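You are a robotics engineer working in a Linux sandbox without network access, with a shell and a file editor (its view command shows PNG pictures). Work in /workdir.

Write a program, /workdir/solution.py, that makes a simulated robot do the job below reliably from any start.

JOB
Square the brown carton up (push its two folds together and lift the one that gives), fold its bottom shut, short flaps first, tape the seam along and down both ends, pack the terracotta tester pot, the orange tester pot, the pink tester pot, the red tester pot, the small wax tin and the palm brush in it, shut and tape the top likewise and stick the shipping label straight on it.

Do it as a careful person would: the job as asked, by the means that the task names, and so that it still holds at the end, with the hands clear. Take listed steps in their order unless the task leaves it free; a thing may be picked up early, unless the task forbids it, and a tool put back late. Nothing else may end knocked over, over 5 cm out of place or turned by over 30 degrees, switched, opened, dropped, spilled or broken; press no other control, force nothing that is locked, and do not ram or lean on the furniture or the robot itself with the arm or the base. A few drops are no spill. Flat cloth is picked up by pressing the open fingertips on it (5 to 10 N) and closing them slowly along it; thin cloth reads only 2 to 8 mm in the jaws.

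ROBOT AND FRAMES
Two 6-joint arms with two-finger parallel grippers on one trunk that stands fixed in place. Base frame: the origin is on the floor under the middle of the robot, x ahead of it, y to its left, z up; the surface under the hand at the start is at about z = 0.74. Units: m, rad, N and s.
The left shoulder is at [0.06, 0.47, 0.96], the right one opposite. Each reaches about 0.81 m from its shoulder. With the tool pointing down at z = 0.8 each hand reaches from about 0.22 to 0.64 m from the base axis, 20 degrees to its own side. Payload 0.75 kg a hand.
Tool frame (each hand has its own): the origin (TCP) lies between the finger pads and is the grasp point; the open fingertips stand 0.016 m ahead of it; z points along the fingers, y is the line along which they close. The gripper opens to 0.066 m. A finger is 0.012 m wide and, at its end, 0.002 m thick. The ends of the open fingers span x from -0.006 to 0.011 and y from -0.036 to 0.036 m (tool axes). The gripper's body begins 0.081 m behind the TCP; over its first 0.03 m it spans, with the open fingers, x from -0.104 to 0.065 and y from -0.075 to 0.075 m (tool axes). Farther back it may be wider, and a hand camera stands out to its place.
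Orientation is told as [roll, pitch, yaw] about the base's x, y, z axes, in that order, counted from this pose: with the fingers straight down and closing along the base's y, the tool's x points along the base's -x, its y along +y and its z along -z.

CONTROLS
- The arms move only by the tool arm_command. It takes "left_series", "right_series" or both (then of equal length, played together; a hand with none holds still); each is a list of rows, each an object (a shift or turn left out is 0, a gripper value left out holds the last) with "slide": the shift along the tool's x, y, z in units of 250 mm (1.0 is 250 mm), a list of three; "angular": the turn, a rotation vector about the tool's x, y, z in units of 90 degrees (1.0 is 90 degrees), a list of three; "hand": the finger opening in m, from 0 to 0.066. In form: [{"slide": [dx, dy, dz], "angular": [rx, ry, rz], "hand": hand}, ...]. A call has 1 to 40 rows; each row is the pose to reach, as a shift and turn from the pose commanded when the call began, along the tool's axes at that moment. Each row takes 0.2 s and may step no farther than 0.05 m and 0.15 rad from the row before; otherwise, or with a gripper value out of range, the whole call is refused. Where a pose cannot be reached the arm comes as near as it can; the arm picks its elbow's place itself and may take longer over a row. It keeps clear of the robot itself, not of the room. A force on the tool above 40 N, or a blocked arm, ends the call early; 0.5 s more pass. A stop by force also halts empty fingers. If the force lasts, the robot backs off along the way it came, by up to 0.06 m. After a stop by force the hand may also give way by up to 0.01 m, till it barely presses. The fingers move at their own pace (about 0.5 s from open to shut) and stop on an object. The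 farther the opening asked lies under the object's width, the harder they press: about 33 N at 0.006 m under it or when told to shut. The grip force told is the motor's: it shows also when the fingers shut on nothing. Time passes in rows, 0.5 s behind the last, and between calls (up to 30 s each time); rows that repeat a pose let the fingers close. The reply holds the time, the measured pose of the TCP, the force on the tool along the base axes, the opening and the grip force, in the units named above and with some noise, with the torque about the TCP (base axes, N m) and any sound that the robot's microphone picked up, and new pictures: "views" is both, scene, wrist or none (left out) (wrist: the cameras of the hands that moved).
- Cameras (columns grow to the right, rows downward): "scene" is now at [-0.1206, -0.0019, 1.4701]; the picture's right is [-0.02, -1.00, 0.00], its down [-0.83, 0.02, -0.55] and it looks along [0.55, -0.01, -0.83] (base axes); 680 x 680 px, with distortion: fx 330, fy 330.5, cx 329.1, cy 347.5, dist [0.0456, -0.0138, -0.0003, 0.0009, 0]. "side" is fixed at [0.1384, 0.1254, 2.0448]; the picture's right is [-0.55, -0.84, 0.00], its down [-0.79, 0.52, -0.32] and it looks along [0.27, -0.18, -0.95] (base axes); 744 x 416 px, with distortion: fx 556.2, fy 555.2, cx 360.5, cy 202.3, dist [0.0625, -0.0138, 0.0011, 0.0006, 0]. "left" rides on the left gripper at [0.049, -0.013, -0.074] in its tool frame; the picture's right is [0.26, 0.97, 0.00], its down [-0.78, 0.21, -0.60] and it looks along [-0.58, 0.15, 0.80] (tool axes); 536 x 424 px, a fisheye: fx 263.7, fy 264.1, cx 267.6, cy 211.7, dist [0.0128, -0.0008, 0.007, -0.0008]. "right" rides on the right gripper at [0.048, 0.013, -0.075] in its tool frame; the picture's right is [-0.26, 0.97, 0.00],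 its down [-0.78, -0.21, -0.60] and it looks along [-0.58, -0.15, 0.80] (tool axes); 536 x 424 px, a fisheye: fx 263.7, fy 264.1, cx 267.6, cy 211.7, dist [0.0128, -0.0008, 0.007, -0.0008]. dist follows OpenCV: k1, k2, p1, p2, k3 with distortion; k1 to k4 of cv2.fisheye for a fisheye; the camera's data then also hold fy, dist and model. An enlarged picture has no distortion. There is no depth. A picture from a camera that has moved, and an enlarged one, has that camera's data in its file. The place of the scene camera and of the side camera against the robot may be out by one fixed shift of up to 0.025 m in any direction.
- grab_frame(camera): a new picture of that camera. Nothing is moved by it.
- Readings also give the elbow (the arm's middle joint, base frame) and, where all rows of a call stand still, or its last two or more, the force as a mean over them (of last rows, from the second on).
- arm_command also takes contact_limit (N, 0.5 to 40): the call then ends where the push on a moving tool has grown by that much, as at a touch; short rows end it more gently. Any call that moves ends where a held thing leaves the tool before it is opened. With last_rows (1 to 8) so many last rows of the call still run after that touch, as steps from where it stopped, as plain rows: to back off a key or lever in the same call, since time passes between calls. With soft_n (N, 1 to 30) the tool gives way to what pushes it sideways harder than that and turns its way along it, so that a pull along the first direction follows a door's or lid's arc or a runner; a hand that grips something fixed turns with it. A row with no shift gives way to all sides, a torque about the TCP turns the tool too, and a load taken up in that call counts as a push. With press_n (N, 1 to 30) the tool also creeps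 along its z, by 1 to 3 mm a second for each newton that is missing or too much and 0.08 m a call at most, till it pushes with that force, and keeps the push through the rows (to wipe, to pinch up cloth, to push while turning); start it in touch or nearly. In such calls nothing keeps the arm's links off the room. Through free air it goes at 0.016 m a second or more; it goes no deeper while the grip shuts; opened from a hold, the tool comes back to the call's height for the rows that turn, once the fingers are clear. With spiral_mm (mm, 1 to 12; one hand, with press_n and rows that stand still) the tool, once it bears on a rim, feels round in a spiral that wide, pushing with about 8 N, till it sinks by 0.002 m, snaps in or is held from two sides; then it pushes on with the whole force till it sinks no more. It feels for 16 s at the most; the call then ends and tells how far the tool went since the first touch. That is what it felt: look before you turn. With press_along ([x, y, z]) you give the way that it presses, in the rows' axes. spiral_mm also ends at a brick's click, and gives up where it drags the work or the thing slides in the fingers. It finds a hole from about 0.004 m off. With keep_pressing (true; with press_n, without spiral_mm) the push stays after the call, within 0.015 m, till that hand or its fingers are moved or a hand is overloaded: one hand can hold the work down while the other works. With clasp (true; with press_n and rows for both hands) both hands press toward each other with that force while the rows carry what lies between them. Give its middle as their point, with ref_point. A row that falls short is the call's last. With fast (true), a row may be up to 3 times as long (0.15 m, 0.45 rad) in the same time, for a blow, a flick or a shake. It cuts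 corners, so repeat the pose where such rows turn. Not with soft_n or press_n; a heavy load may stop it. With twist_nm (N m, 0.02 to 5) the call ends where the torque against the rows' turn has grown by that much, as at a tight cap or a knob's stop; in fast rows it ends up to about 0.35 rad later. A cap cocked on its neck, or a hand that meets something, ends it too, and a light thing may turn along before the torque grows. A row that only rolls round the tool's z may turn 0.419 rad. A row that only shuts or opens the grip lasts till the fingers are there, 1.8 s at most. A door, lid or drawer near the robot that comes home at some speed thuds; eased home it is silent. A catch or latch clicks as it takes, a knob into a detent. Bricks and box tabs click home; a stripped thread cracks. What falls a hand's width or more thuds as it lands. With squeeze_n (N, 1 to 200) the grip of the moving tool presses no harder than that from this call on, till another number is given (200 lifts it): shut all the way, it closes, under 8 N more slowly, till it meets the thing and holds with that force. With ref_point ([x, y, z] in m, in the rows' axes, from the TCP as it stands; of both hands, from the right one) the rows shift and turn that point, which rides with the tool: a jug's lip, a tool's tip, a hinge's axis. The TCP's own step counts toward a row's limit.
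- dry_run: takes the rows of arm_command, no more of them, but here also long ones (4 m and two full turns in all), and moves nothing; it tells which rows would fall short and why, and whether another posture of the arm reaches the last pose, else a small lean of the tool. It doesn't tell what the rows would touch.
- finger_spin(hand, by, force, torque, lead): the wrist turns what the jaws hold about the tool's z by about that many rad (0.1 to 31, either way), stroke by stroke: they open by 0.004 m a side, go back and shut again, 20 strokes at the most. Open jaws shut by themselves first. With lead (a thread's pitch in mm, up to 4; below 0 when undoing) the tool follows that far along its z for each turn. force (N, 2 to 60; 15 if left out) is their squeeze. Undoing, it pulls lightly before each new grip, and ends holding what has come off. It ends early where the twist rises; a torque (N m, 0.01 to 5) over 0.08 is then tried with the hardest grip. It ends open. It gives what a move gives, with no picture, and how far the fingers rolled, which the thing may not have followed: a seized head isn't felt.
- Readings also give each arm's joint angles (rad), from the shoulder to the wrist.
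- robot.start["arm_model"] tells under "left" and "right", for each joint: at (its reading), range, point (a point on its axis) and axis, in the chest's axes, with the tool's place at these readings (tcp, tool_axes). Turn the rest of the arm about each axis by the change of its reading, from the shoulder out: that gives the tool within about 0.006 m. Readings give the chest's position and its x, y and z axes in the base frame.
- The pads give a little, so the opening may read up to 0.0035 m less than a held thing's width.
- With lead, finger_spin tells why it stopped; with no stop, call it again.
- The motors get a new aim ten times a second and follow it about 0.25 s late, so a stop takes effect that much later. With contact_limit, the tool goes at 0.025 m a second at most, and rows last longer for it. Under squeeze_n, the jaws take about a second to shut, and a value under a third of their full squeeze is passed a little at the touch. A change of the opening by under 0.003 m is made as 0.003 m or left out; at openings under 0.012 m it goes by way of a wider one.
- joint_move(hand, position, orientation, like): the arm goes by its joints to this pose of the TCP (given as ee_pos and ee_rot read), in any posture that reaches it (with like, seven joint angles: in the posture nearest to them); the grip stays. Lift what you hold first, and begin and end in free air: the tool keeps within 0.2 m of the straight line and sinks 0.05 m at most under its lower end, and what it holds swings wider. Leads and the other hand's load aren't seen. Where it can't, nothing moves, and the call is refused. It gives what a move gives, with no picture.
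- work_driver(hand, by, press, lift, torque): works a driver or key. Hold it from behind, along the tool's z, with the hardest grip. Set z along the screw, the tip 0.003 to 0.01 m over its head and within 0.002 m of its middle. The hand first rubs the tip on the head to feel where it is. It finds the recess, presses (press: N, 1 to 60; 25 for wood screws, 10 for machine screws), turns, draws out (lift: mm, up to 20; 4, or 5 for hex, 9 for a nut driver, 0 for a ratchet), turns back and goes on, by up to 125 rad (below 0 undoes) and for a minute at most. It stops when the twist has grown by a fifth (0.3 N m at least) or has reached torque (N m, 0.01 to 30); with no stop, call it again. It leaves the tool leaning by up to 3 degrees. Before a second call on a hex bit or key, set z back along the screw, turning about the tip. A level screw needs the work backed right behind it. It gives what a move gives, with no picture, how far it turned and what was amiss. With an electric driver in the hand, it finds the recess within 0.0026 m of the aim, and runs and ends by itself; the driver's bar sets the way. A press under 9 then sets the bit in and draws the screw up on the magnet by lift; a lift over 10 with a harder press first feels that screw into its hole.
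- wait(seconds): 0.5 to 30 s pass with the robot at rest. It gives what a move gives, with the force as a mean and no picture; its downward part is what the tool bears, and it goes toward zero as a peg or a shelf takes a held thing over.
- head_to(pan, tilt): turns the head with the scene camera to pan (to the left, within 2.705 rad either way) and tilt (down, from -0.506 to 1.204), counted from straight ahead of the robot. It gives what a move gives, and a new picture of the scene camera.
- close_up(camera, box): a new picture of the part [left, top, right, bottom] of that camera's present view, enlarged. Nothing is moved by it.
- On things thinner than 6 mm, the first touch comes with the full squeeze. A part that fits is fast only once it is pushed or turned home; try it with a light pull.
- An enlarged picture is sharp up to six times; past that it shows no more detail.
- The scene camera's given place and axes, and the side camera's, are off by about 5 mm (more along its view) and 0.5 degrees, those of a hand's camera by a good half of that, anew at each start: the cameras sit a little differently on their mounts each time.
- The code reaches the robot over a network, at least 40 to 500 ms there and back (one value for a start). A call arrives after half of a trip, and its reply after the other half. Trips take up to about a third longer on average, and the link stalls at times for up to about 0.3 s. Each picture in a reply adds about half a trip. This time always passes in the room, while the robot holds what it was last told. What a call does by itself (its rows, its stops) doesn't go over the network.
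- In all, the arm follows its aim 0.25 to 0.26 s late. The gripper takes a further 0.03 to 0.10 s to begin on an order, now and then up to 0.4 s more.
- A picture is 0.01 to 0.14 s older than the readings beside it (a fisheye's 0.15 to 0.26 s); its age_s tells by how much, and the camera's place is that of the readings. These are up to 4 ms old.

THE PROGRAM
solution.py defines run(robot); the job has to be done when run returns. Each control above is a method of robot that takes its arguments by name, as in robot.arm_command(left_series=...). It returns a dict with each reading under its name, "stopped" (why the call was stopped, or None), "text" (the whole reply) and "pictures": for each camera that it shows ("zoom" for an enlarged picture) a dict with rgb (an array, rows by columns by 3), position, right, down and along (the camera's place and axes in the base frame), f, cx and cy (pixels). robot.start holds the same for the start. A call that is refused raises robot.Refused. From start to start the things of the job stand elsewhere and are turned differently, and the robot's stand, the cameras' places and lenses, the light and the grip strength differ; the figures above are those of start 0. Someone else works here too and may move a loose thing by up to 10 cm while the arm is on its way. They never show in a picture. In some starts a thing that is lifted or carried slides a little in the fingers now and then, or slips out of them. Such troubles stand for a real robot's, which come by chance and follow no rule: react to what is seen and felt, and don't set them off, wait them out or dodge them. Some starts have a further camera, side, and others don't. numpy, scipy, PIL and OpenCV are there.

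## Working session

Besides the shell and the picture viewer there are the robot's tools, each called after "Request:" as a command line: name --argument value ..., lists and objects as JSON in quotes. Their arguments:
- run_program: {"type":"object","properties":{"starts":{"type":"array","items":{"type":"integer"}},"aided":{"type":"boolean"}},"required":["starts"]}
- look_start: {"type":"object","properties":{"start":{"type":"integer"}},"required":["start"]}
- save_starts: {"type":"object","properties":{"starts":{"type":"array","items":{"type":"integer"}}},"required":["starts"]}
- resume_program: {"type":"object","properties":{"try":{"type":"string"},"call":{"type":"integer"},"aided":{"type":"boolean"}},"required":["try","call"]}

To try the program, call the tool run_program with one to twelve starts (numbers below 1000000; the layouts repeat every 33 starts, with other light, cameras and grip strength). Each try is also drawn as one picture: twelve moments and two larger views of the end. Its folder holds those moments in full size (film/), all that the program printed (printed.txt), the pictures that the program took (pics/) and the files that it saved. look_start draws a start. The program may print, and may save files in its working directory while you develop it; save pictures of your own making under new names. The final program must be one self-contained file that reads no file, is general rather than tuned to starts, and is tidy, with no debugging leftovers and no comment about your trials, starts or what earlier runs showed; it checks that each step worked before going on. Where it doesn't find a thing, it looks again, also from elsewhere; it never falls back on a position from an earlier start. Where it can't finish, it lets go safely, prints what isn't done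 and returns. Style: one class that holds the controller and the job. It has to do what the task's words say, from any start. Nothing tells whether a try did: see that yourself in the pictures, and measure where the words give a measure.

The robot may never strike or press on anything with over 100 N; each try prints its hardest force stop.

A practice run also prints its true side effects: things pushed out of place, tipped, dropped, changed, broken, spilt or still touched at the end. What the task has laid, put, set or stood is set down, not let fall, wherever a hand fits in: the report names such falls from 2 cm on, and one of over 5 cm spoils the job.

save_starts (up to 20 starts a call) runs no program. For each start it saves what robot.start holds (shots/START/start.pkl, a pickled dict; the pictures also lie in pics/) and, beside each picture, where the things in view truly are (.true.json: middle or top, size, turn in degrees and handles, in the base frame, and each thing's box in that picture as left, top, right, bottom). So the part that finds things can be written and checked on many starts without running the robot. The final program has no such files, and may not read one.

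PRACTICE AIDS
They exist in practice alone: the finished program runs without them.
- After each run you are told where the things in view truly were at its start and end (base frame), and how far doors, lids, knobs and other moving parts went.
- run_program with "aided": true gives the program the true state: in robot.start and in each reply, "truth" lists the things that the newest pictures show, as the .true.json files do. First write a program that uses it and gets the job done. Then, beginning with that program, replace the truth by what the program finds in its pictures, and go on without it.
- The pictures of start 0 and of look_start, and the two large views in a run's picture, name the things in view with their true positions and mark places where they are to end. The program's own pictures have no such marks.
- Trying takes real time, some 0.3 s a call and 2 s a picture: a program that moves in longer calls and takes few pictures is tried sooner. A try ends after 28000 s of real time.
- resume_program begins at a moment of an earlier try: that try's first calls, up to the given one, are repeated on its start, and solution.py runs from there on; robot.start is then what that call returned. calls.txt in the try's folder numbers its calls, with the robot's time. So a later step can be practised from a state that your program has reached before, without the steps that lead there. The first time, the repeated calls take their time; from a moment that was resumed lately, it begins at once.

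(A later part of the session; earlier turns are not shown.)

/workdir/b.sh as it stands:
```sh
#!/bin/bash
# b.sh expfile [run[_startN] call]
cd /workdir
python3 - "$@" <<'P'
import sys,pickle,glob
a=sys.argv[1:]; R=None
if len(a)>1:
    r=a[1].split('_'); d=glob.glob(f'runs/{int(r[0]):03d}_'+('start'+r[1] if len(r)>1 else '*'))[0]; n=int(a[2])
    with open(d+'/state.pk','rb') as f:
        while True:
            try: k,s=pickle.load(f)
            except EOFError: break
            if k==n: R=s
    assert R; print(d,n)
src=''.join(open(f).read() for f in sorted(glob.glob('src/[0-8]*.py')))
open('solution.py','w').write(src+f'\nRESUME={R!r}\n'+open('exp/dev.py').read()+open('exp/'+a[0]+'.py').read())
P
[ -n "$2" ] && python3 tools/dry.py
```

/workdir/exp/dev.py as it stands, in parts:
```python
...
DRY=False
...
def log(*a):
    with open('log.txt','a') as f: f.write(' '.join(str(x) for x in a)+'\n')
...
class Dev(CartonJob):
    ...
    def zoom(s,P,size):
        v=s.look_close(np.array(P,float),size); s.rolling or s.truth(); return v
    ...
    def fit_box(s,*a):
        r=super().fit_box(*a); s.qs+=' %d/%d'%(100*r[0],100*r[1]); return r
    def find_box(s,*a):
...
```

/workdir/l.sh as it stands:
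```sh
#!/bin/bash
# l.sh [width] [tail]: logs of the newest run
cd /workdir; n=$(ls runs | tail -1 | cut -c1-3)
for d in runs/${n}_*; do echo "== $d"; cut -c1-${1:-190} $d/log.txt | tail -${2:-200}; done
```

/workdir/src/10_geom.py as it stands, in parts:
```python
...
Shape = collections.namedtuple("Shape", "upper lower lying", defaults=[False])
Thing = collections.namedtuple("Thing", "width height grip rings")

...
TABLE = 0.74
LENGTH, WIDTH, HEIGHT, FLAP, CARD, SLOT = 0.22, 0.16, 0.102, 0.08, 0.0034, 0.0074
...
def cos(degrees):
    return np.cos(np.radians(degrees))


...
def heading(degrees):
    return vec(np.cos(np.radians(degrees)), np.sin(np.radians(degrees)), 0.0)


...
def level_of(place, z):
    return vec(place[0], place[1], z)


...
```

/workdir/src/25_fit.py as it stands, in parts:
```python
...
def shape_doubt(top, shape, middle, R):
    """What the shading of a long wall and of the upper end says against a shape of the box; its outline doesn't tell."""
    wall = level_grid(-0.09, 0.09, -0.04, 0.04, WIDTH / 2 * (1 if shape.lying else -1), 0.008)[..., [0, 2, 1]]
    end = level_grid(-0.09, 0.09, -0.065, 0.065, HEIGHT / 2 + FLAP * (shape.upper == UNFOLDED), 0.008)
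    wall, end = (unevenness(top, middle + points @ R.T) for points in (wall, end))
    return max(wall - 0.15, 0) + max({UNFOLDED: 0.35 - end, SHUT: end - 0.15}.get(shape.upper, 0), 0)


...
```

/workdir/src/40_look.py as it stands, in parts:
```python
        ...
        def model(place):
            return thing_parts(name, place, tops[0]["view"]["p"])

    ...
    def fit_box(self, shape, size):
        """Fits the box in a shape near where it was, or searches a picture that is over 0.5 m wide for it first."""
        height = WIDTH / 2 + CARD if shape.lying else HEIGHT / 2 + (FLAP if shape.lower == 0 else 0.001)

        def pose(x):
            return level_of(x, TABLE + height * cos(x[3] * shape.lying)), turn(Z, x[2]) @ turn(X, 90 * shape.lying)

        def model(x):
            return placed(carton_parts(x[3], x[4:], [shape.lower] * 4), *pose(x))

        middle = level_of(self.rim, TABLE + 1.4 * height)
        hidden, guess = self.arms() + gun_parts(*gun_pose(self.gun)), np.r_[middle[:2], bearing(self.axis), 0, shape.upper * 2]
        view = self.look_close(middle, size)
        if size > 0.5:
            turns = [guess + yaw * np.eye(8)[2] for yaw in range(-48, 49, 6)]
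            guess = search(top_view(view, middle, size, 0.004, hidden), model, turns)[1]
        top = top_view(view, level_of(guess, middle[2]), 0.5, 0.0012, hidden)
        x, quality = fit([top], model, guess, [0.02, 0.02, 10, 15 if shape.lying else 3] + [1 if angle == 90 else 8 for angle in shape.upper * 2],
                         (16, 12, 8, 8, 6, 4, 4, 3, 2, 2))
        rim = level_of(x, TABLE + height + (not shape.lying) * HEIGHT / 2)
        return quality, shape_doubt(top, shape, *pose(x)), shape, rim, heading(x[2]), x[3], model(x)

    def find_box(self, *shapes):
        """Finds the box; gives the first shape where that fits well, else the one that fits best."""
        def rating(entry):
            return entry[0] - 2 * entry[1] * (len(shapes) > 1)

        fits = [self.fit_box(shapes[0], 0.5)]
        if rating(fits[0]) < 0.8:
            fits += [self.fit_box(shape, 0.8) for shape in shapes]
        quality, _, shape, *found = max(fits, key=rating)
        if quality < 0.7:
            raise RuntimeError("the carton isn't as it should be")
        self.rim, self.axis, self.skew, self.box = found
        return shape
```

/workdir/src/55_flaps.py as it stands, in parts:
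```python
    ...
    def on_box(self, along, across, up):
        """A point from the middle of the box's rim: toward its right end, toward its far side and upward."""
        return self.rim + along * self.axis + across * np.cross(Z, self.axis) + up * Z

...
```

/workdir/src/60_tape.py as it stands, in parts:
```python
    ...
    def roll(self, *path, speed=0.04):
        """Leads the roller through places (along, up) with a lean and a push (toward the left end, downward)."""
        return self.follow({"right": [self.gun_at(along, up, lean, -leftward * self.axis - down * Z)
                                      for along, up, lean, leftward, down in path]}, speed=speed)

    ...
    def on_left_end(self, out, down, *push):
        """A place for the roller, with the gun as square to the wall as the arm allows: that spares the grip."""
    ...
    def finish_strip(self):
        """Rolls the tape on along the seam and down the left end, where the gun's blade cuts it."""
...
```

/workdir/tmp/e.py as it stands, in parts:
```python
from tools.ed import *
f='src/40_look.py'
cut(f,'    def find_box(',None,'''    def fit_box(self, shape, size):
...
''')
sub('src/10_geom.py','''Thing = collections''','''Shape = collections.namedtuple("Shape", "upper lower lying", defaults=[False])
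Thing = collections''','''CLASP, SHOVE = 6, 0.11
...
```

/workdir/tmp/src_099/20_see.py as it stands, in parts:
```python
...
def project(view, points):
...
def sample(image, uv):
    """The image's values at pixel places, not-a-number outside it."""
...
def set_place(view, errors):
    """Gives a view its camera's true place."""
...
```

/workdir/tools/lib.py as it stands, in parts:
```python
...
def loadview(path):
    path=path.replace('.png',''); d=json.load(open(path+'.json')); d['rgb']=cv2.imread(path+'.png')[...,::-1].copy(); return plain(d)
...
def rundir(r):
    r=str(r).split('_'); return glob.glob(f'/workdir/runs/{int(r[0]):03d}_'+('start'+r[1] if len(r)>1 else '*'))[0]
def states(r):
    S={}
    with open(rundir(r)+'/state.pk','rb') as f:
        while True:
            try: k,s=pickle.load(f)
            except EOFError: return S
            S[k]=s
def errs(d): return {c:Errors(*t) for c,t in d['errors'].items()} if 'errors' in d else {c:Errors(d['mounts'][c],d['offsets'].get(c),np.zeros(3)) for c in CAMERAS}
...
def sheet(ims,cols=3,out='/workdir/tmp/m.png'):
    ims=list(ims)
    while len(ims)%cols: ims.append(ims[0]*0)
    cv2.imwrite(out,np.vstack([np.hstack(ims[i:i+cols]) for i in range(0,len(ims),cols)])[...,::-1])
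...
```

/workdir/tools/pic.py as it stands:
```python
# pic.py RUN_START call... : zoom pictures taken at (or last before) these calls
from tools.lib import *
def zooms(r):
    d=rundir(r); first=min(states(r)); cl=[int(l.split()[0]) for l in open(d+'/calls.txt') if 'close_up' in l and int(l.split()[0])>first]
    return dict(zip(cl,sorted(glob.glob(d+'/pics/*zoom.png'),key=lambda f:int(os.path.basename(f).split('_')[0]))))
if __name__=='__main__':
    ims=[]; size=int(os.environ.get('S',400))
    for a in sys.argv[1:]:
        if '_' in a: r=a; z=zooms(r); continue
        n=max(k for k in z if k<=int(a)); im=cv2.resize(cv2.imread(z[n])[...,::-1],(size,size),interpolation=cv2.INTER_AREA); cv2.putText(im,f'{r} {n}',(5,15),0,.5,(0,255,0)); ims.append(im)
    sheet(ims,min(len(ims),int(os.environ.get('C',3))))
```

View /workdir/tmp/m.png

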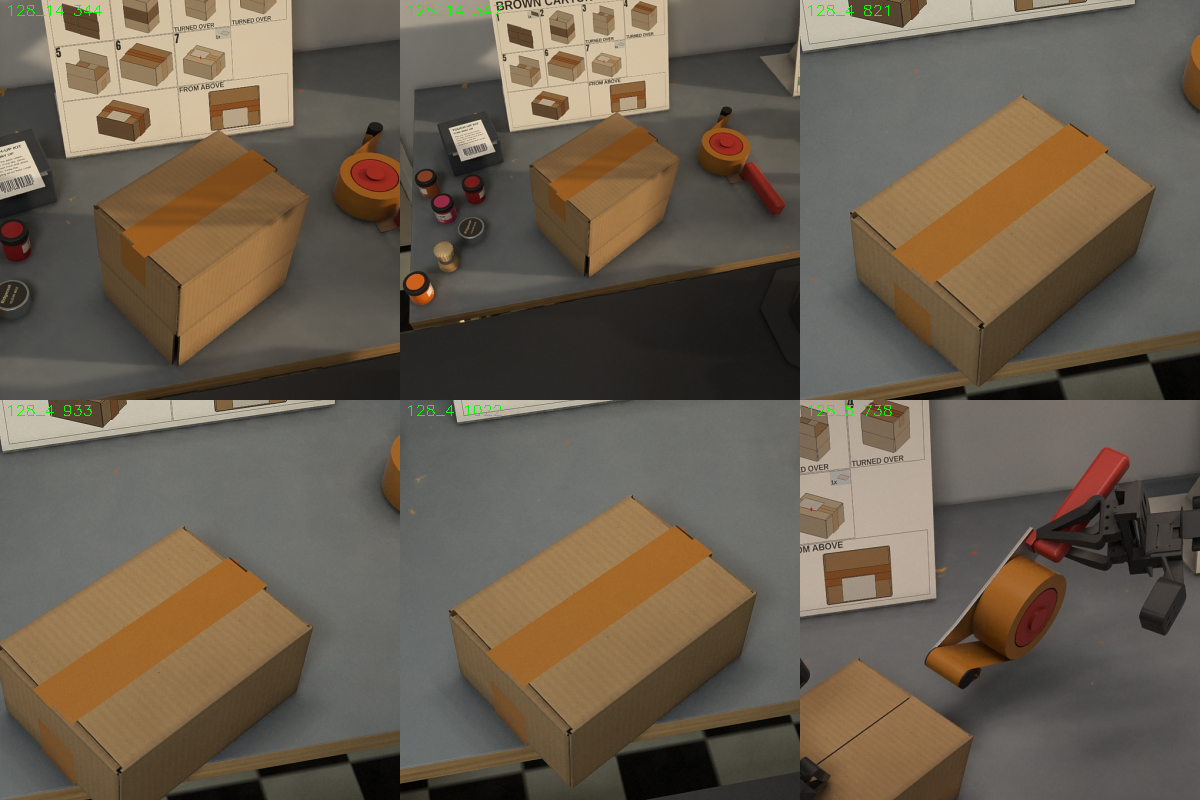

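```bash
cd /workdir && cat > tmp/p.py <<'P'
from tools.ed import *
s=open('src/40_look.py').read(); i=s.index('        rim = level_of(x, TABLE + height + (not')
s=s[:i]+'''        rim = level_of(x, TABLE + height + (not shape.lying) * HEIGHT / 2)
        quality -= max(abs(x[6] - shape.upper[0]) - 25, 0) / 100
        return Found(shape, quality, shape_doubt(top, shape, *pose(x)), rim, heading(x[2]), x[3], model(x))

    def find_box(self, *shapes):
        """Finds the box; gives the first shape where that fits well in the expected place, else the one that fits best."""
        found = self.fit_box(shapes[0], 0.5)
        if found.quality < 0.8 or np.linalg.norm((found.rim - self.rim)[:2]) > 0.025 or found.axis @ self.axis < cos(10):
            found = max([found] + [self.fit_box(shape, 0.8) for shape in shapes],
                        key=lambda entry: entry.quality - 2 * entry.doubt * (len(shapes) > 1))
        if found.quality < 0.7:
            raise RuntimeError("the carton isn't as it should be")
        self.rim, self.axis, self.skew, self.box = found.rim, found.axis, found.skew, found.parts
        return found.shape
'''
open('src/40_look.py','w').write(s)
sub('src/10_geom.py','''Thing = collections''','''Found = collections.namedtuple("Found", "shape quality doubt rim axis skew parts")
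Thing = collections''')
sub('exp/dev.py',"(100*r[0],100*r[1])","(100*r[1],100*r[2])")
P
./py tmp/p.py; cat exp/e78.py; cat > exp/e87.py <<'P'
def script(b):
    b.rolling=True; b.watch=(b.on_box(-.06,0,.05),.6); b.finish_strip(); b.rolling=False; b.watch=None; b.zoom(b.rim,.36); log('grip',b.now['right_grasp_force'])
P
./b.sh e87 128_4 775
```

```text
def script(b):
    r=b.roll_on
    def roll_on(way,*path):
        if way[2]==0: b.rolling=True; b.watch=(b.on_box(-.08,0,.0),.5); b.heard.clear(); b.hn=0
        r(way,*path); b.watch=None; b.rolling=False
    b.roll_on=roll_on
    b.finish_strip(); del b.roll_on
    inhand(b); b.let_go('right'); log('whole',b.strip_whole())
runs/128_start4 775
DRY t=45 ok
```

Request:
resume_program --try "128_start4" --call 775 --aided true

```text
start 4: the program ran to its end; ended at 1520 s after 35 calls; force stops 0; side effects: kit gun is still touched; picture: runs/129_start4/film.png
truly, at the start (base frame, m): terracotta tester pot middle [0.456, 0.105, 0.766], turned -129.0 degrees; brown carton inside top [0.481, -0.133, 0.823], turned -130.0 degrees; orange tester pot middle [0.364, 0.097, 0.766], turned 123.0 degrees; pink tester pot middle [0.471, 0.18, 0.766], turned 92.0 degrees; red tester pot middle [0.384, 0.18, 0.766], turned 179.0 degrees; small wax tin middle [0.573, 0.18, 0.754], turned 83.0 degrees; palm brush middle [0.558, 0.081, 0.771], turned -86.0 degrees; shipping label middle [0.672, 0.127, 0.815], turned -72.0 degrees; brown carton back bottom flap middle [0.343, -0.226, 0.751], turned to 0.0 degrees (shut 90.0, open 0.0); brown carton right bottom flap middle [0.327, -0.252, 0.745], turned to -0.0 degrees (shut 90.0, open 0.0); brown carton front bottom flap middle [0.445, -0.103,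 0.742], turned to 0.0 degrees (shut 90.0, open 0.0); brown carton left bottom flap middle [0.467, -0.082, 0.748], turned to 0.0 degrees (shut 90.0, open 0.0); brown carton back wall middle [0.414, -0.285, 0.751], turned to 178.0 degrees (shut 90.0, open 0.0); brown carton left wall middle [0.535, -0.138, 0.748], turned to 2.0 degrees (shut 90.0, open 0.0); brown carton back top flap middle [0.484, -0.343, 0.751], turned to 0.0 degrees (shut 90.0, open 0.0); brown carton front top flap middle [0.586, -0.22, 0.742], turned to 0.0 degrees (shut 90.0, open 0.0)
truly, at the end (base frame, m): brown carton middle [0.467, -0.144, 0.792], turned -58.0 degrees; terracotta tester pot middle [0.433, -0.178, 0.769], turned -161.0 degrees; brown carton inside top [0.398, -0.187, 0.748], turned -58.0 degrees; orange tester pot middle [0.365, -0.217, 0.769], turned -90.0 degrees; pink tester pot middle [0.463, -0.223, 0.773], turned 20.0 degrees; red tester pot middle [0.4, -0.264, 0.773], turned 19.0 degrees; small wax tin middle [0.393, -0.117, 0.761], turned 97.0 degrees; palm brush middle [0.33, -0.16, 0.778], turned 29.0 degrees; shipping label middle [0.672, 0.127, 0.815], turned -72.0 degrees; red tape gun middle [0.413, -0.208, 1.073], turned -63.0 degrees; brown carton front top flap middle [0.433, -0.166, 0.843], turned to 90.3 degrees (shut 90.0, open 0.0); brown carton back top flap middle [0.364, -0.212, 0.843], turned to 90.2 degrees (shut 90.0, open 0.0); brown carton left top flap middle [0.362, -0.128, 0.839], turned to 90.0 degrees (shut 90.0, open 0.0); brown carton right top flap middle [0.435, -0.25, 0.839], turned to 90.0 degrees (shut 90.0, open 0.0); brown carton back wall middle [0.33, -0.233, 0.792], turned to 91.3 degrees (shut 90.0, open 0.0); brown carton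 left wall middle [0.34, -0.093, 0.792], turned to 88.7 degrees (shut 90.0, open 0.0)
truly, parts that move: brown carton back bottom flap turns from 90 (shut) to 0 (open) degrees: 0 at the start, 0 to 90.3 on the way, 90 at the end; brown carton right bottom flap turns from 90 (shut) to 0 (open) degrees: -0 at the start, -0 to 102.7 on the way, 89.7 at the end; brown carton front bottom flap turns from 90 (shut) to 0 (open) degrees: 0 at the start, -0.3 to 90.3 on the way, 90 at the end; brown carton left bottom flap turns from 90 (shut) to 0 (open) degrees: 0 at the start, 0 to 105.4 on the way, 89.7 at the end; brown carton back wall turns from 90 (shut) to 0 (open) degrees: 178 at the start, 45 to 178 on the way, 91.3 at the end; brown carton left wall turns from 90 (shut) to 0 (open) degrees: 2 at the start, 2 to 135 on the way, 88.7 at the end; brown carton back top flap turns from 90 (shut) to 0 (open) degrees: 0 at the start, -0.6 to 90.3 on the way, 90.2 at the end; brown carton front top flap turns from 90 (shut) to 0 (open) degrees: 0 at the start, -3.4 to 90.3 on the way, 90.3 at the end
```

```bash
cd /workdir && ./l.sh 170 40; grep -E "hold q|leans|heard" runs/128_start4/log.txt | head -4; for s in 1 2 3 10 13 14 22 5 6 9 12; do echo -n "$s: "; grep -E "hold q|leans|heard|taped" runs/128_start$s/log.txt | tr -s ' ' | tr '\n' '|' | cut -c1-260; echo; done
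```

```text
== runs/129_start4
#775 t=1466 real=0 > finish_strip
  #783 [22  0 14] true [17 -4 14] ax [0 2] lean -19 rot [-1 -1  0] F [ 4 -6  2] box 2 o21.8
  #785 [-30  -2  14] true [-35  -6  14] ax [-1  2] lean -19 rot [-1 -1  1] F [ 6 -5  2] box 2 o21.8 rip
  #787 [-74   0  15] true [-80  -5  14] ax [0 2] lean -19 rot [-1 -1  0] F [ 6 -6  3] box 2 o21.8 rip
  #789 [-104    0   15] true [-118  -11    7] ax [0 3] lean -18 rot [-1 -1  0] F [ 6 -4  3] box 2 o21.8 rip
  #791 [-136   -3  -14] true [-140   -6  -21] ax [-1  0] lean -76 rot [0 0 0] F [15 -8  4] box 2 o21.8
  #793 [-139    1  -14] true [-142   -3  -21] ax [0 0] lean -76 rot [0 0 0] F [12 -8  2] box 2 o21.8
  leans [-76, -75, -73, -70, -67]
  #795 [-122   -1  -18] true [-125   -5  -26] ax [-1  1] lean -75 rot [0 0 0] F [-16   7  -6] box 2 o21.8
  #797 [-121    0  -26] true [-124   -5  -33] ax [-1  1] lean -73 rot [0 0 0] F [-15   6  -8] box 2 o21.8
  #799 [-120   -2  -36] true [-123   -7  -43] ax [-1  1] lean -70 rot [0 0 0] F [-17   8  -8] box 2 o21.8
  #801 [-120   -1  -47] true [-125   -4  -55] ax [0 1] lean -67 rot [ 0  0 -1] F [-16   7  -9] box 2 o21.8
  #803 [-117    3  -45] true [-127   -1  -51] ax [0 1] lean -36 rot [ 0  0 -1] F [-13   7  -7] box 2 o21.8 snap rip snap
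  #805 [36  3 83] true [23 -1 80] ax [1 2] lean -19 rot [-2 -1 -2] F [-5  8 -1] box 2 o21.8
  @810 brown carton [0.467, -0.144, 0.792] y-58.0 t90 | red tape gun [0.413, -0.208, 1.073] y-63.0 t88 | Bt=90 Bw=91 Ft=90 Lt=90 Lw=89 Rt=90
grip 33.2
end #810 t=1519 real=78
  hold q 0.83 37.9 [ 0 -7 -3]
  leans [-76, -76, -76, -76, -76]
   #250 heard ['snap']
  hold q 0.85 38.2 [ 1 -7 -2]
1:  hold q 0.86 38.8 [-9 -5 -2]| leans [-76, -76, -76, -76, -76]| #255 heard ['snap']| hold q 0.87 41.6 [-10 -1 1]| leans [-73, -76, -75, -73, -70]| #790 heard ['snap']|

2:  hold q 0.87 40.2 [-2 -1 -1]| leans [-76, -76, -76, -76, -76]| #334 heard ['snap']| hold q 0.85 39.8 [-4 0 -2]| leans [-76, -76, -75, -73, -69]| #862 heard ['rip', 'snap', 'rip', 'snap']|

3:  hold q 0.85 40.4 [ 1 -3 -3]| leans [-76, -76, -76, -76, -76]| #328 heard ['snap']| hold q 0.86 39.3 [ 1 -4 -3]| leans [-76, -76, -74, -71, -68]| #862 heard ['snap']|

10:  hold q 0.87 37.1 [ 0 -6 -2]| leans [-76, -76, -76, -76, -76]| #417 heard ['snap']| hold q 0.86 39.5 [-2 -5 -2]| leans [-76, -76, -74, -71, -68]| #810 heard ['snap', 'rip', 'snap']|

13:  hold q 0.84 40.6 [ 1 -5 -2]| leans [-76, -76, -76, -76, -76]| #379 heard ['snap']| hold q 0.86 42.5 [ 0 -3 1]| leans [-76, -76, -75, -72, -69]| #1037 heard ['snap']|

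14:  hold q 0.80 44.3 [-3 2 1]| leans [-72, -76, -76, -76, -76]| #312 heard ['rip', 'snap']|

22:  hold q 0.84 39.0 [-2 -9 -4]| leans [-76, -76, -76, -76, -76]| #245 heard ['snap']|

5:  hold q 0.85 31.3 [ 4 -4 -2]| leans [-76, -76, -76, -76, -76]| #267 heard ['snap']| hold q 0.87 33.6 [ 0 -4 -2]| leans [-76, -75, -73, -70, -67]| #767 heard ['rip', 'snap', 'rip', 'snap']|

6:  hold q 0.83 39.8 [-3 -2 0]| leans [-76, -76, -76, -76, -76]| #240 heard ['rip', 'snap']| hold q 0.86 39.7 [-2 -2 0]| leans [-76, -76, -75, -72, -68]| #777 heard ['snap', 'rip', 'snap']|

9:  hold q 0.85 39.3 [-4 -8 -2]| leans [-71, -76, -76, -75, -74]| #254 heard ['snap']| hold q 0.87 40.1 [ 0 -7 -2]| #767 heard ['rip', 'snap', 'rip']| #768 heard ['snap', 'rip']| leans [-70, -73, -73, -71, -67]| #793 heard ['rip', 'snap']|

12:  hold q 0.86 39.6 [ 2 -3 -4]| leans [-76, -76, -76, -76, -76]| #303 heard ['snap']| hold q 0.88 39.3 [ 1 -5 -4]| leans [-76, -76, -74, -71, -67]| #810 heard ['rip', 'snap']|
```

```bash
cd /workdir; grep -E "true|leans" runs/119_start1/log.txt | cut -c1-150 | head -12
```

```text
  leans [-65, -70, -71, -72, -73]
  #239 [-119   -1  -13] true [-125   -1  -16] ax [-2  1] lean -68 rot [ 0 -2 -2] F [-2  0 -1] box 1 o22.1 rip
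  #241 [-117    0  -26] true [-125   -2  -33] ax [-3  1] lean -68 rot [ 0 -2 -4] F [-7  1 -2] box 1 o22.1 rip
  #243 [-115    0  -31] true [-125   -3  -43] ax [-3  1] lean -67 rot [ 1 -3 -5] F [-4  1 -1] box 1 o22.4 rip
  #245 [-115   -1  -48] true [-125   -3  -58] ax [-3  1] lean -69 rot [ 1 -2 -4] F [ 6 -6 -1] box 1 o22.4
```

```bash
cd /workdir && cat > exp/e88.py <<'P'
def script(b):
    r=b.roll_on
    def roll_on(way,*path):
        if way[2]!=0: return r(way,*path)
        b.rolling=True; b.watch=(b.on_box(-.08,0,.0),.5)
        for d,f in ((.008,2.5),(.015,4),(.015,6),(.008,6)):
            b.heard.clear(); b.hn=0; log('try',d,f)
            r(way,*(b.on_left_end(0,d+k,-f,.5) for k in (0,.007,.014)))
            if 'rip' in b.heard and not DRY: break
            b.roll(b.on_left_end(.008,d+.014,0,0),b.on_left_end(.008,.008,0,0))
        r(way,*(b.on_left_end(0,k,-f,.5) for k in (.037,.047)))
    b.roll_on=roll_on
    b.finish_strip(); del b.roll_on; b.watch=None; b.rolling=False
    b.zoom(b.rim,.36)
P
./b.sh e88 128_4 775
```

```text
runs/128_start4 775
DRY t=62 ok
```

Request:
resume_program --try "128_start4" --call 775 --aided true

```text
start 4: the program ran to its end; ended at 1518 s after 29 calls; force stops 0; side effects: kit gun is still touched; picture: runs/130_start4/film.png
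truly, at the start (base frame, m): terracotta tester pot middle [0.456, 0.105, 0.766], turned -129.0 degrees; brown carton inside top [0.481, -0.133, 0.823], turned -130.0 degrees; orange tester pot middle [0.364, 0.097, 0.766], turned 123.0 degrees; pink tester pot middle [0.471, 0.18, 0.766], turned 92.0 degrees; red tester pot middle [0.384, 0.18, 0.766], turned 179.0 degrees; small wax tin middle [0.573, 0.18, 0.754], turned 83.0 degrees; palm brush middle [0.558, 0.081, 0.771], turned -86.0 degrees; shipping label middle [0.672, 0.127, 0.815], turned -72.0 degrees; brown carton back bottom flap middle [0.343, -0.226, 0.751], turned to 0.0 degrees (shut 90.0, open 0.0); brown carton right bottom flap middle [0.327, -0.252, 0.745], turned to -0.0 degrees (shut 90.0, open 0.0); brown carton front bottom flap middle [0.445, -0.103, 0.742], turned to 0.0 degrees (shut 90.0, open 0.0); brown carton left bottom flap middle [0.467, -0.082, 0.748], turned to 0.0 degrees (shut 90.0, open 0.0); brown carton back wall middle [0.414, -0.285, 0.751], turned to 178.0 degrees (shut 90.0, open 0.0); brown carton left wall middle [0.535, -0.138, 0.748], turned to 2.0 degrees (shut 90.0, open 0.0); brown carton back top flap middle [0.484, -0.343, 0.751], turned to 0.0 degrees (shut 90.0, open 0.0); brown carton front top flap middle [0.586, -0.22, 0.742], turned to 0.0 degrees (shut 90.0, open 0.0)
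truly, at the end (base frame, m): brown carton middle [0.467, -0.144, 0.792], turned -58.0 degrees; palm brush middle [0.33, -0.16, 0.778], turned 29.0 degrees; shipping label middle [0.672, 0.127, 0.815], turned -72.0 degrees; red tape gun middle [0.412, -0.209, 1.074], turned -63.0 degrees; brown carton front top flap middle [0.433, -0.166, 0.843], turned to 90.3 degrees (shut 90.0, open 0.0); brown carton back top flap middle [0.364, -0.212, 0.843], turned to 90.2 degrees (shut 90.0, open 0.0); brown carton left top flap middle [0.362, -0.128, 0.839], turned to 90.0 degrees (shut 90.0, open 0.0); brown carton right top flap middle [0.435, -0.25, 0.839], turned to 90.0 degrees (shut 90.0, open 0.0); brown carton back wall middle [0.33, -0.233, 0.792], turned to 91.3 degrees (shut 90.0, open 0.0); brown carton left wall middle [0.34, -0.094, 0.792], turned to 88.7 degrees (shut 90.0, open 0.0); brown carton right wall middle [0.457, -0.284, 0.792], turned to 88.7 degrees (shut 90.0, open 0.0); brown carton front bottom flap middle [0.433, -0.166, 0.742], turned to 90.0 degrees (shut 90.0, open 0.0)
truly, parts that move: brown carton back bottom flap turns from 90 (shut) to 0 (open) degrees: 0 at the start, 0 to 0 on the way, 0 at the end; brown carton right bottom flap turns from 90 (shut) to 0 (open) degrees: -0 at the start, -0 to -0 on the way, -0 at the end; brown carton front bottom flap turns from 90 (shut) to 0 (open) degrees: 0 at the start, 0 to 90 on the way, 90 at the end; brown carton left bottom flap turns from 90 (shut) to 0 (open) degrees: 0 at the start, 0 to 0 on the way, 0 at the end; brown carton back wall turns from 90 (shut) to 0 (open) degrees: 178 at the start, 91.3 to 178 on the way, 91.3 at the end; brown carton left wall turns from 90 (shut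) to 0 (open) degrees: 2 at the start, 2 to 88.7 on the way, 88.7 at the end; brown carton back top flap turns from 90 (shut) to 0 (open) degrees: 0 at the start, 0 to 90.3 on the way, 90.2 at the end; brown carton front top flap turns from 90 (shut) to 0 (open) degrees: 0 at the start, 0 to 90.3 on the way, 90.3 at the end
```

```bash
cd /workdir && ./l.sh 150 40
```

```text
== runs/130_start4
#775 t=1466 real=0 > finish_strip
  leans [-76, -75, -73, -70, -67]
try 0.008 2.5
  #787 [-121    1  -14] true [-124   -2  -22] ax [-1  1] lean -76 rot [0 0 0] F [-17   9  -8] box 2 o21.8 rip
  #789 [-120   -1  -19] true [-124   -5  -26] ax [0 1] lean -75 rot [0 0 0] F [-18   9  -8] box 2 o21.8
  #791 [-120   -3  -23] true [-124   -7  -31] ax [0 1] lean -73 rot [0 0 0] F [-18   8  -8] box 2 o21.8
  leans [-76, -75, -73, -69, -67]
  #793 [-120   -1  -36] true [-123   -5  -43] ax [-1  1] lean -69 rot [0 0 0] F [-17   7  -9] box 2 o21.8
  #795 [-119    0  -47] true [-123   -5  -53] ax [0 1] lean -68 rot [0 0 0] F [-17   7 -10] box 2 o21.8
  #797 [-117    3  -45] true [-128   -1  -51] ax [1 1] lean -36 rot [-1  0 -2] F [-14   7  -7] box 2 o22.1 snap rip snap
  #799 [36  3 83] true [23  0 81] ax [-2  1] lean -18 rot [ 1 -1 -2] F [-5  7 -1] box 2 o22.1
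  @804 brown carton [0.467, -0.144, 0.792] y-58.0 t90 | red tape gun [0.412, -0.209, 1.074] y-63.0 t89 | Bt=90 Bw=91 Fb=90 Ft=90 Lt=90 Lw=89 Rt=90 Rw=
end #804 t=1517 real=78
```

```bash
cd /workdir && S=400 ./py tools/pic.py 130_4 787 791 795 797 799 804
```

```text
(no output)
```

View /workdir/tmp/m.png

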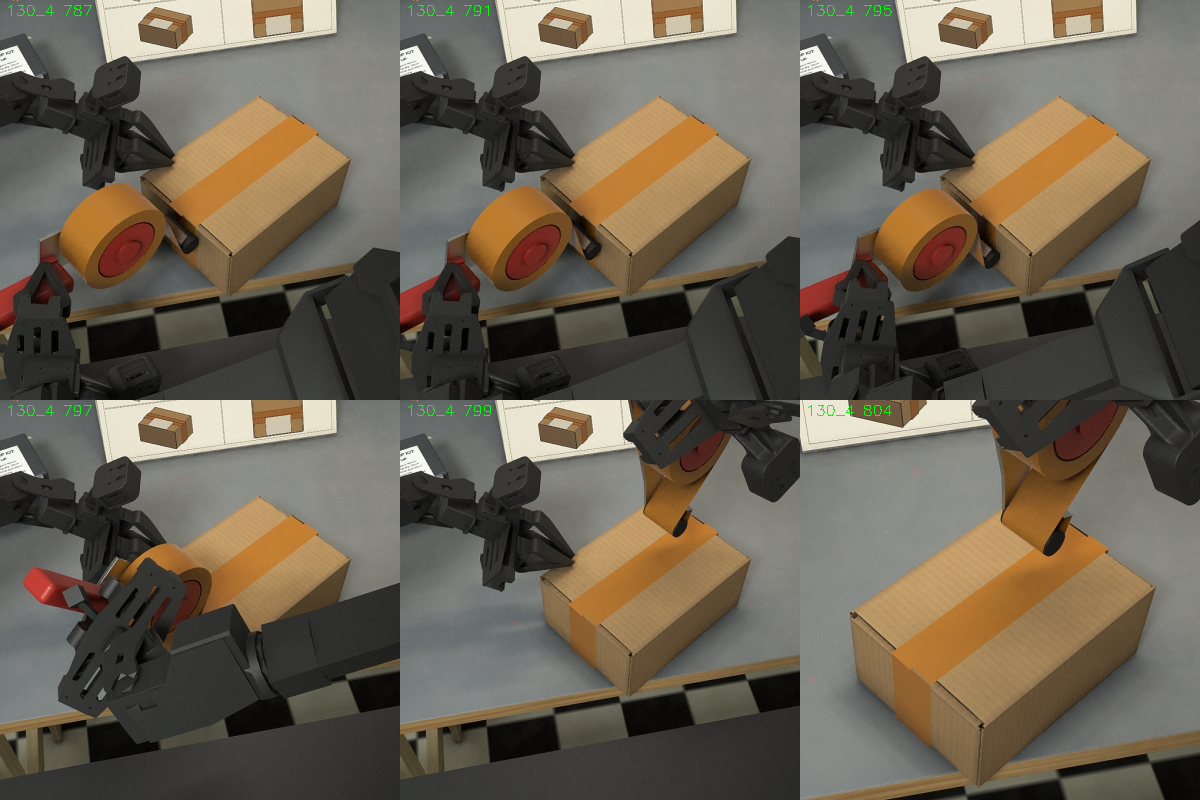

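```bash
cd /workdir && cat > tmp/v.py <<'P'
from tools.pic import *
import re
ims=[]
def crop(r,n):
    z=zooms(r); n=max(k for k in z if k<=n); S=states(r); st=pickle.loads(S[max(k for k in S if k<=n)])
    v=loadview(z[n]); v.update(camera='scene',q=None); set_place(v,errs(st)); ax=st['axis']; rim=st['rim']
    a,u=np.meshgrid(np.linspace(.06,-.06,200),np.linspace(.012,-.108,200))
    P=rim-ax*(LENGTH/2+CARD)+a[...,None]*np.cross(Z,ax)+u[...,None]*Z
    im=np.nan_to_num(sample(v['rgb'].astype(np.float32),project(v,P))); im=np.clip(im*150/np.percentile(im[...,0],70),0,255).astype(np.uint8)
    for d in (0,25,50): im[int((d+12)/120*200),:12]=(0,255,255)
    cv2.putText(im,f'{r} {n}',(5,190),0,.45,(0,255,0)); ims.append(im)
crop('130_4',804)
for s in (1,2,3,10,13,5,6,9,12,4,14,22):
    L=open(rundir(f'128_{s}')+'/log.txt').read().split('\n'); z=zooms(f'128_{s}')
    for l in L:
        m=re.match(r'#(\d+) .*> put_gun_back',l)
        if m and len(ims)<24: crop(f'128_{s}',min(k for k in z if k>int(m[1])))
sheet(ims,6)
P
./py tmp/v.py
```

```text
(no output)
```

View /workdir/tmp/m.png

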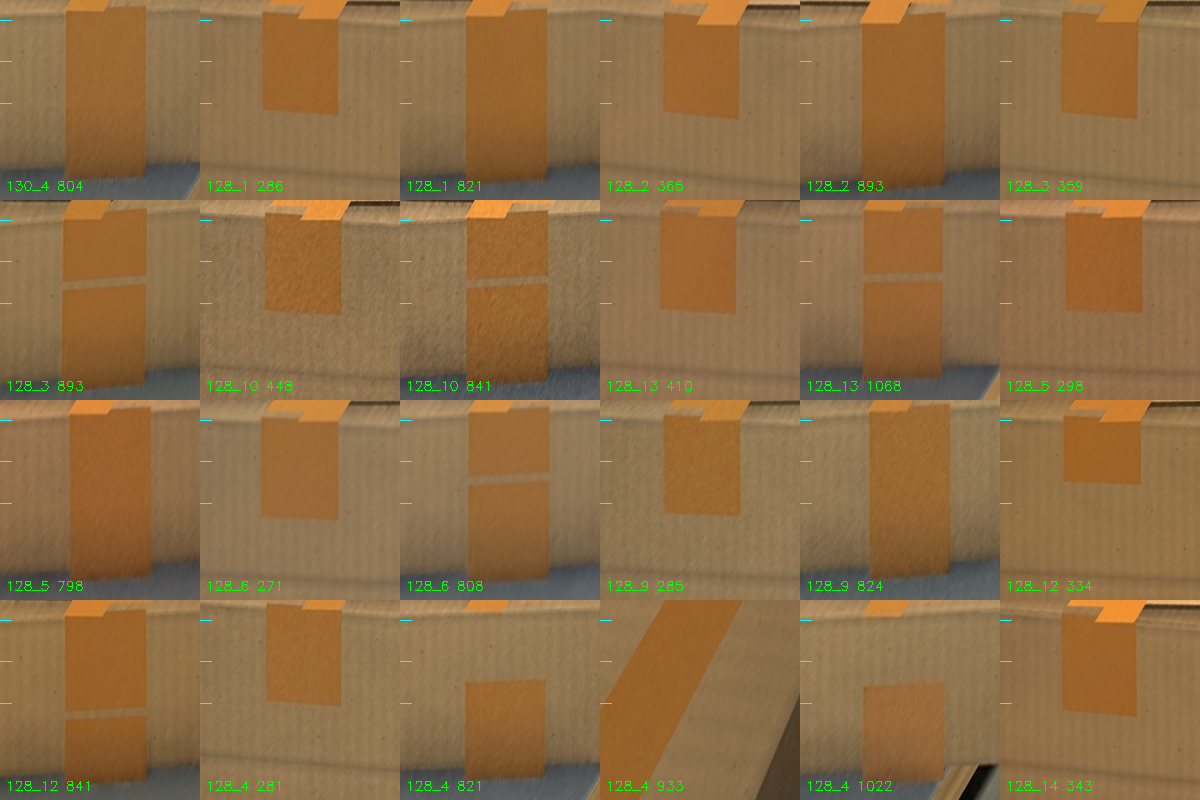

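```bash
cd /workdir && grep -h "> finish_strip" runs/128_start{1,13,3}/log.txt | cut -c1-40; cat > exp/e89.py <<'P'
def script(b):
    r=b.roll_on
    def roll_on(way,*path):
        if way[2]!=0: return r(way,*path)
        b.rolling=True; b.watch=(b.on_box(-.08,0,.0),.5); b.heard.clear(); b.hn=0
        r(way,*(b.on_left_end(0,k,-4.5,.5) for k in (.008,.018,.028,.038,.047)))
    b.roll_on=roll_on
    b.finish_strip(); del b.roll_on; b.watch=None; b.rolling=False
    b.zoom(b.rim,.36)
P
./b.sh e89 128_4 775
```

```text
#240 t=553 real=549 > finish_strip
#775 t=1491 real=1385 > finish_strip
#364 t=679 real=666 > finish_strip
#1022 t=1633 real=1514 > finish_strip
#313 t=687 real=669 > finish_strip
#847 t=1643 real=1509 > finish_strip
runs/128_start4 775
DRY t=46 ok
```

```bash
cd /workdir && wc -l src/* solution.py && cat b.sh && cat final.sh && cat exp/e89*
```

```text
   339 src/10_geom.py
   171 src/20_see.py
   197 src/25_fit.py
   219 src/30_ctrl.py
   214 src/40_look.py
   120 src/45_carry.py
   184 src/50_square.py
    66 src/55_flaps.py
   187 src/60_tape.py
    82 src/65_pack.py
   151 src/70_job.py
  2117 solution.py
  4047 total
#!/bin/bash
# b.sh expfile [run[_startN] call]
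cd /workdir
python3 - "$@" <<'P'
import sys,pickle,glob
a=sys.argv[1:]; R=None
if len(a)>1:
    r=a[1].split('_'); d=glob.glob(f'runs/{int(r[0]):03d}_'+('start'+r[1] if len(r)>1 else '*'))[0]; n=int(a[2])
    with open(d+'/state.pk','rb') as f:
        while True:
            try: k,s=pickle.load(f)
            except EOFError: break
            if k==n: R=s
    assert R; print(d,n)
src=''.join(open(f).read() for f in sorted(glob.glob('src/[0-8]*.py')))
open('solution.py','w').write(src+f'\nRESUME={R!r}\n'+open('exp/dev.py').read()+open('exp/'+a[0]+'.py').read())
P
[ -n "$2" ] && python3 tools/dry.py
#!/bin/bash
cd /workdir
cat src/[0-8]*.py > solution.py
printf '\n\ndef run(robot):\n    CartonJob(robot).work()\n' >> solution.py
python3 -c "import solution" && wc -l solution.py
def script(b):
    r=b.roll_on
    def roll_on(way,*path):
        if way[2]!=0: return r(way,*path)
        b.rolling=True; b.watch=(b.on_box(-.08,0,.0),.5); b.heard.clear(); b.hn=0
        r(way,*(b.on_left_end(0,k,-4.5,.5) for k in (.008,.018,.028,.038,.047)))
    b.roll_on=roll_on
    b.finish_strip(); del b.roll_on; b.watch=None; b.rolling=False
    b.zoom(b.rim,.36)
```

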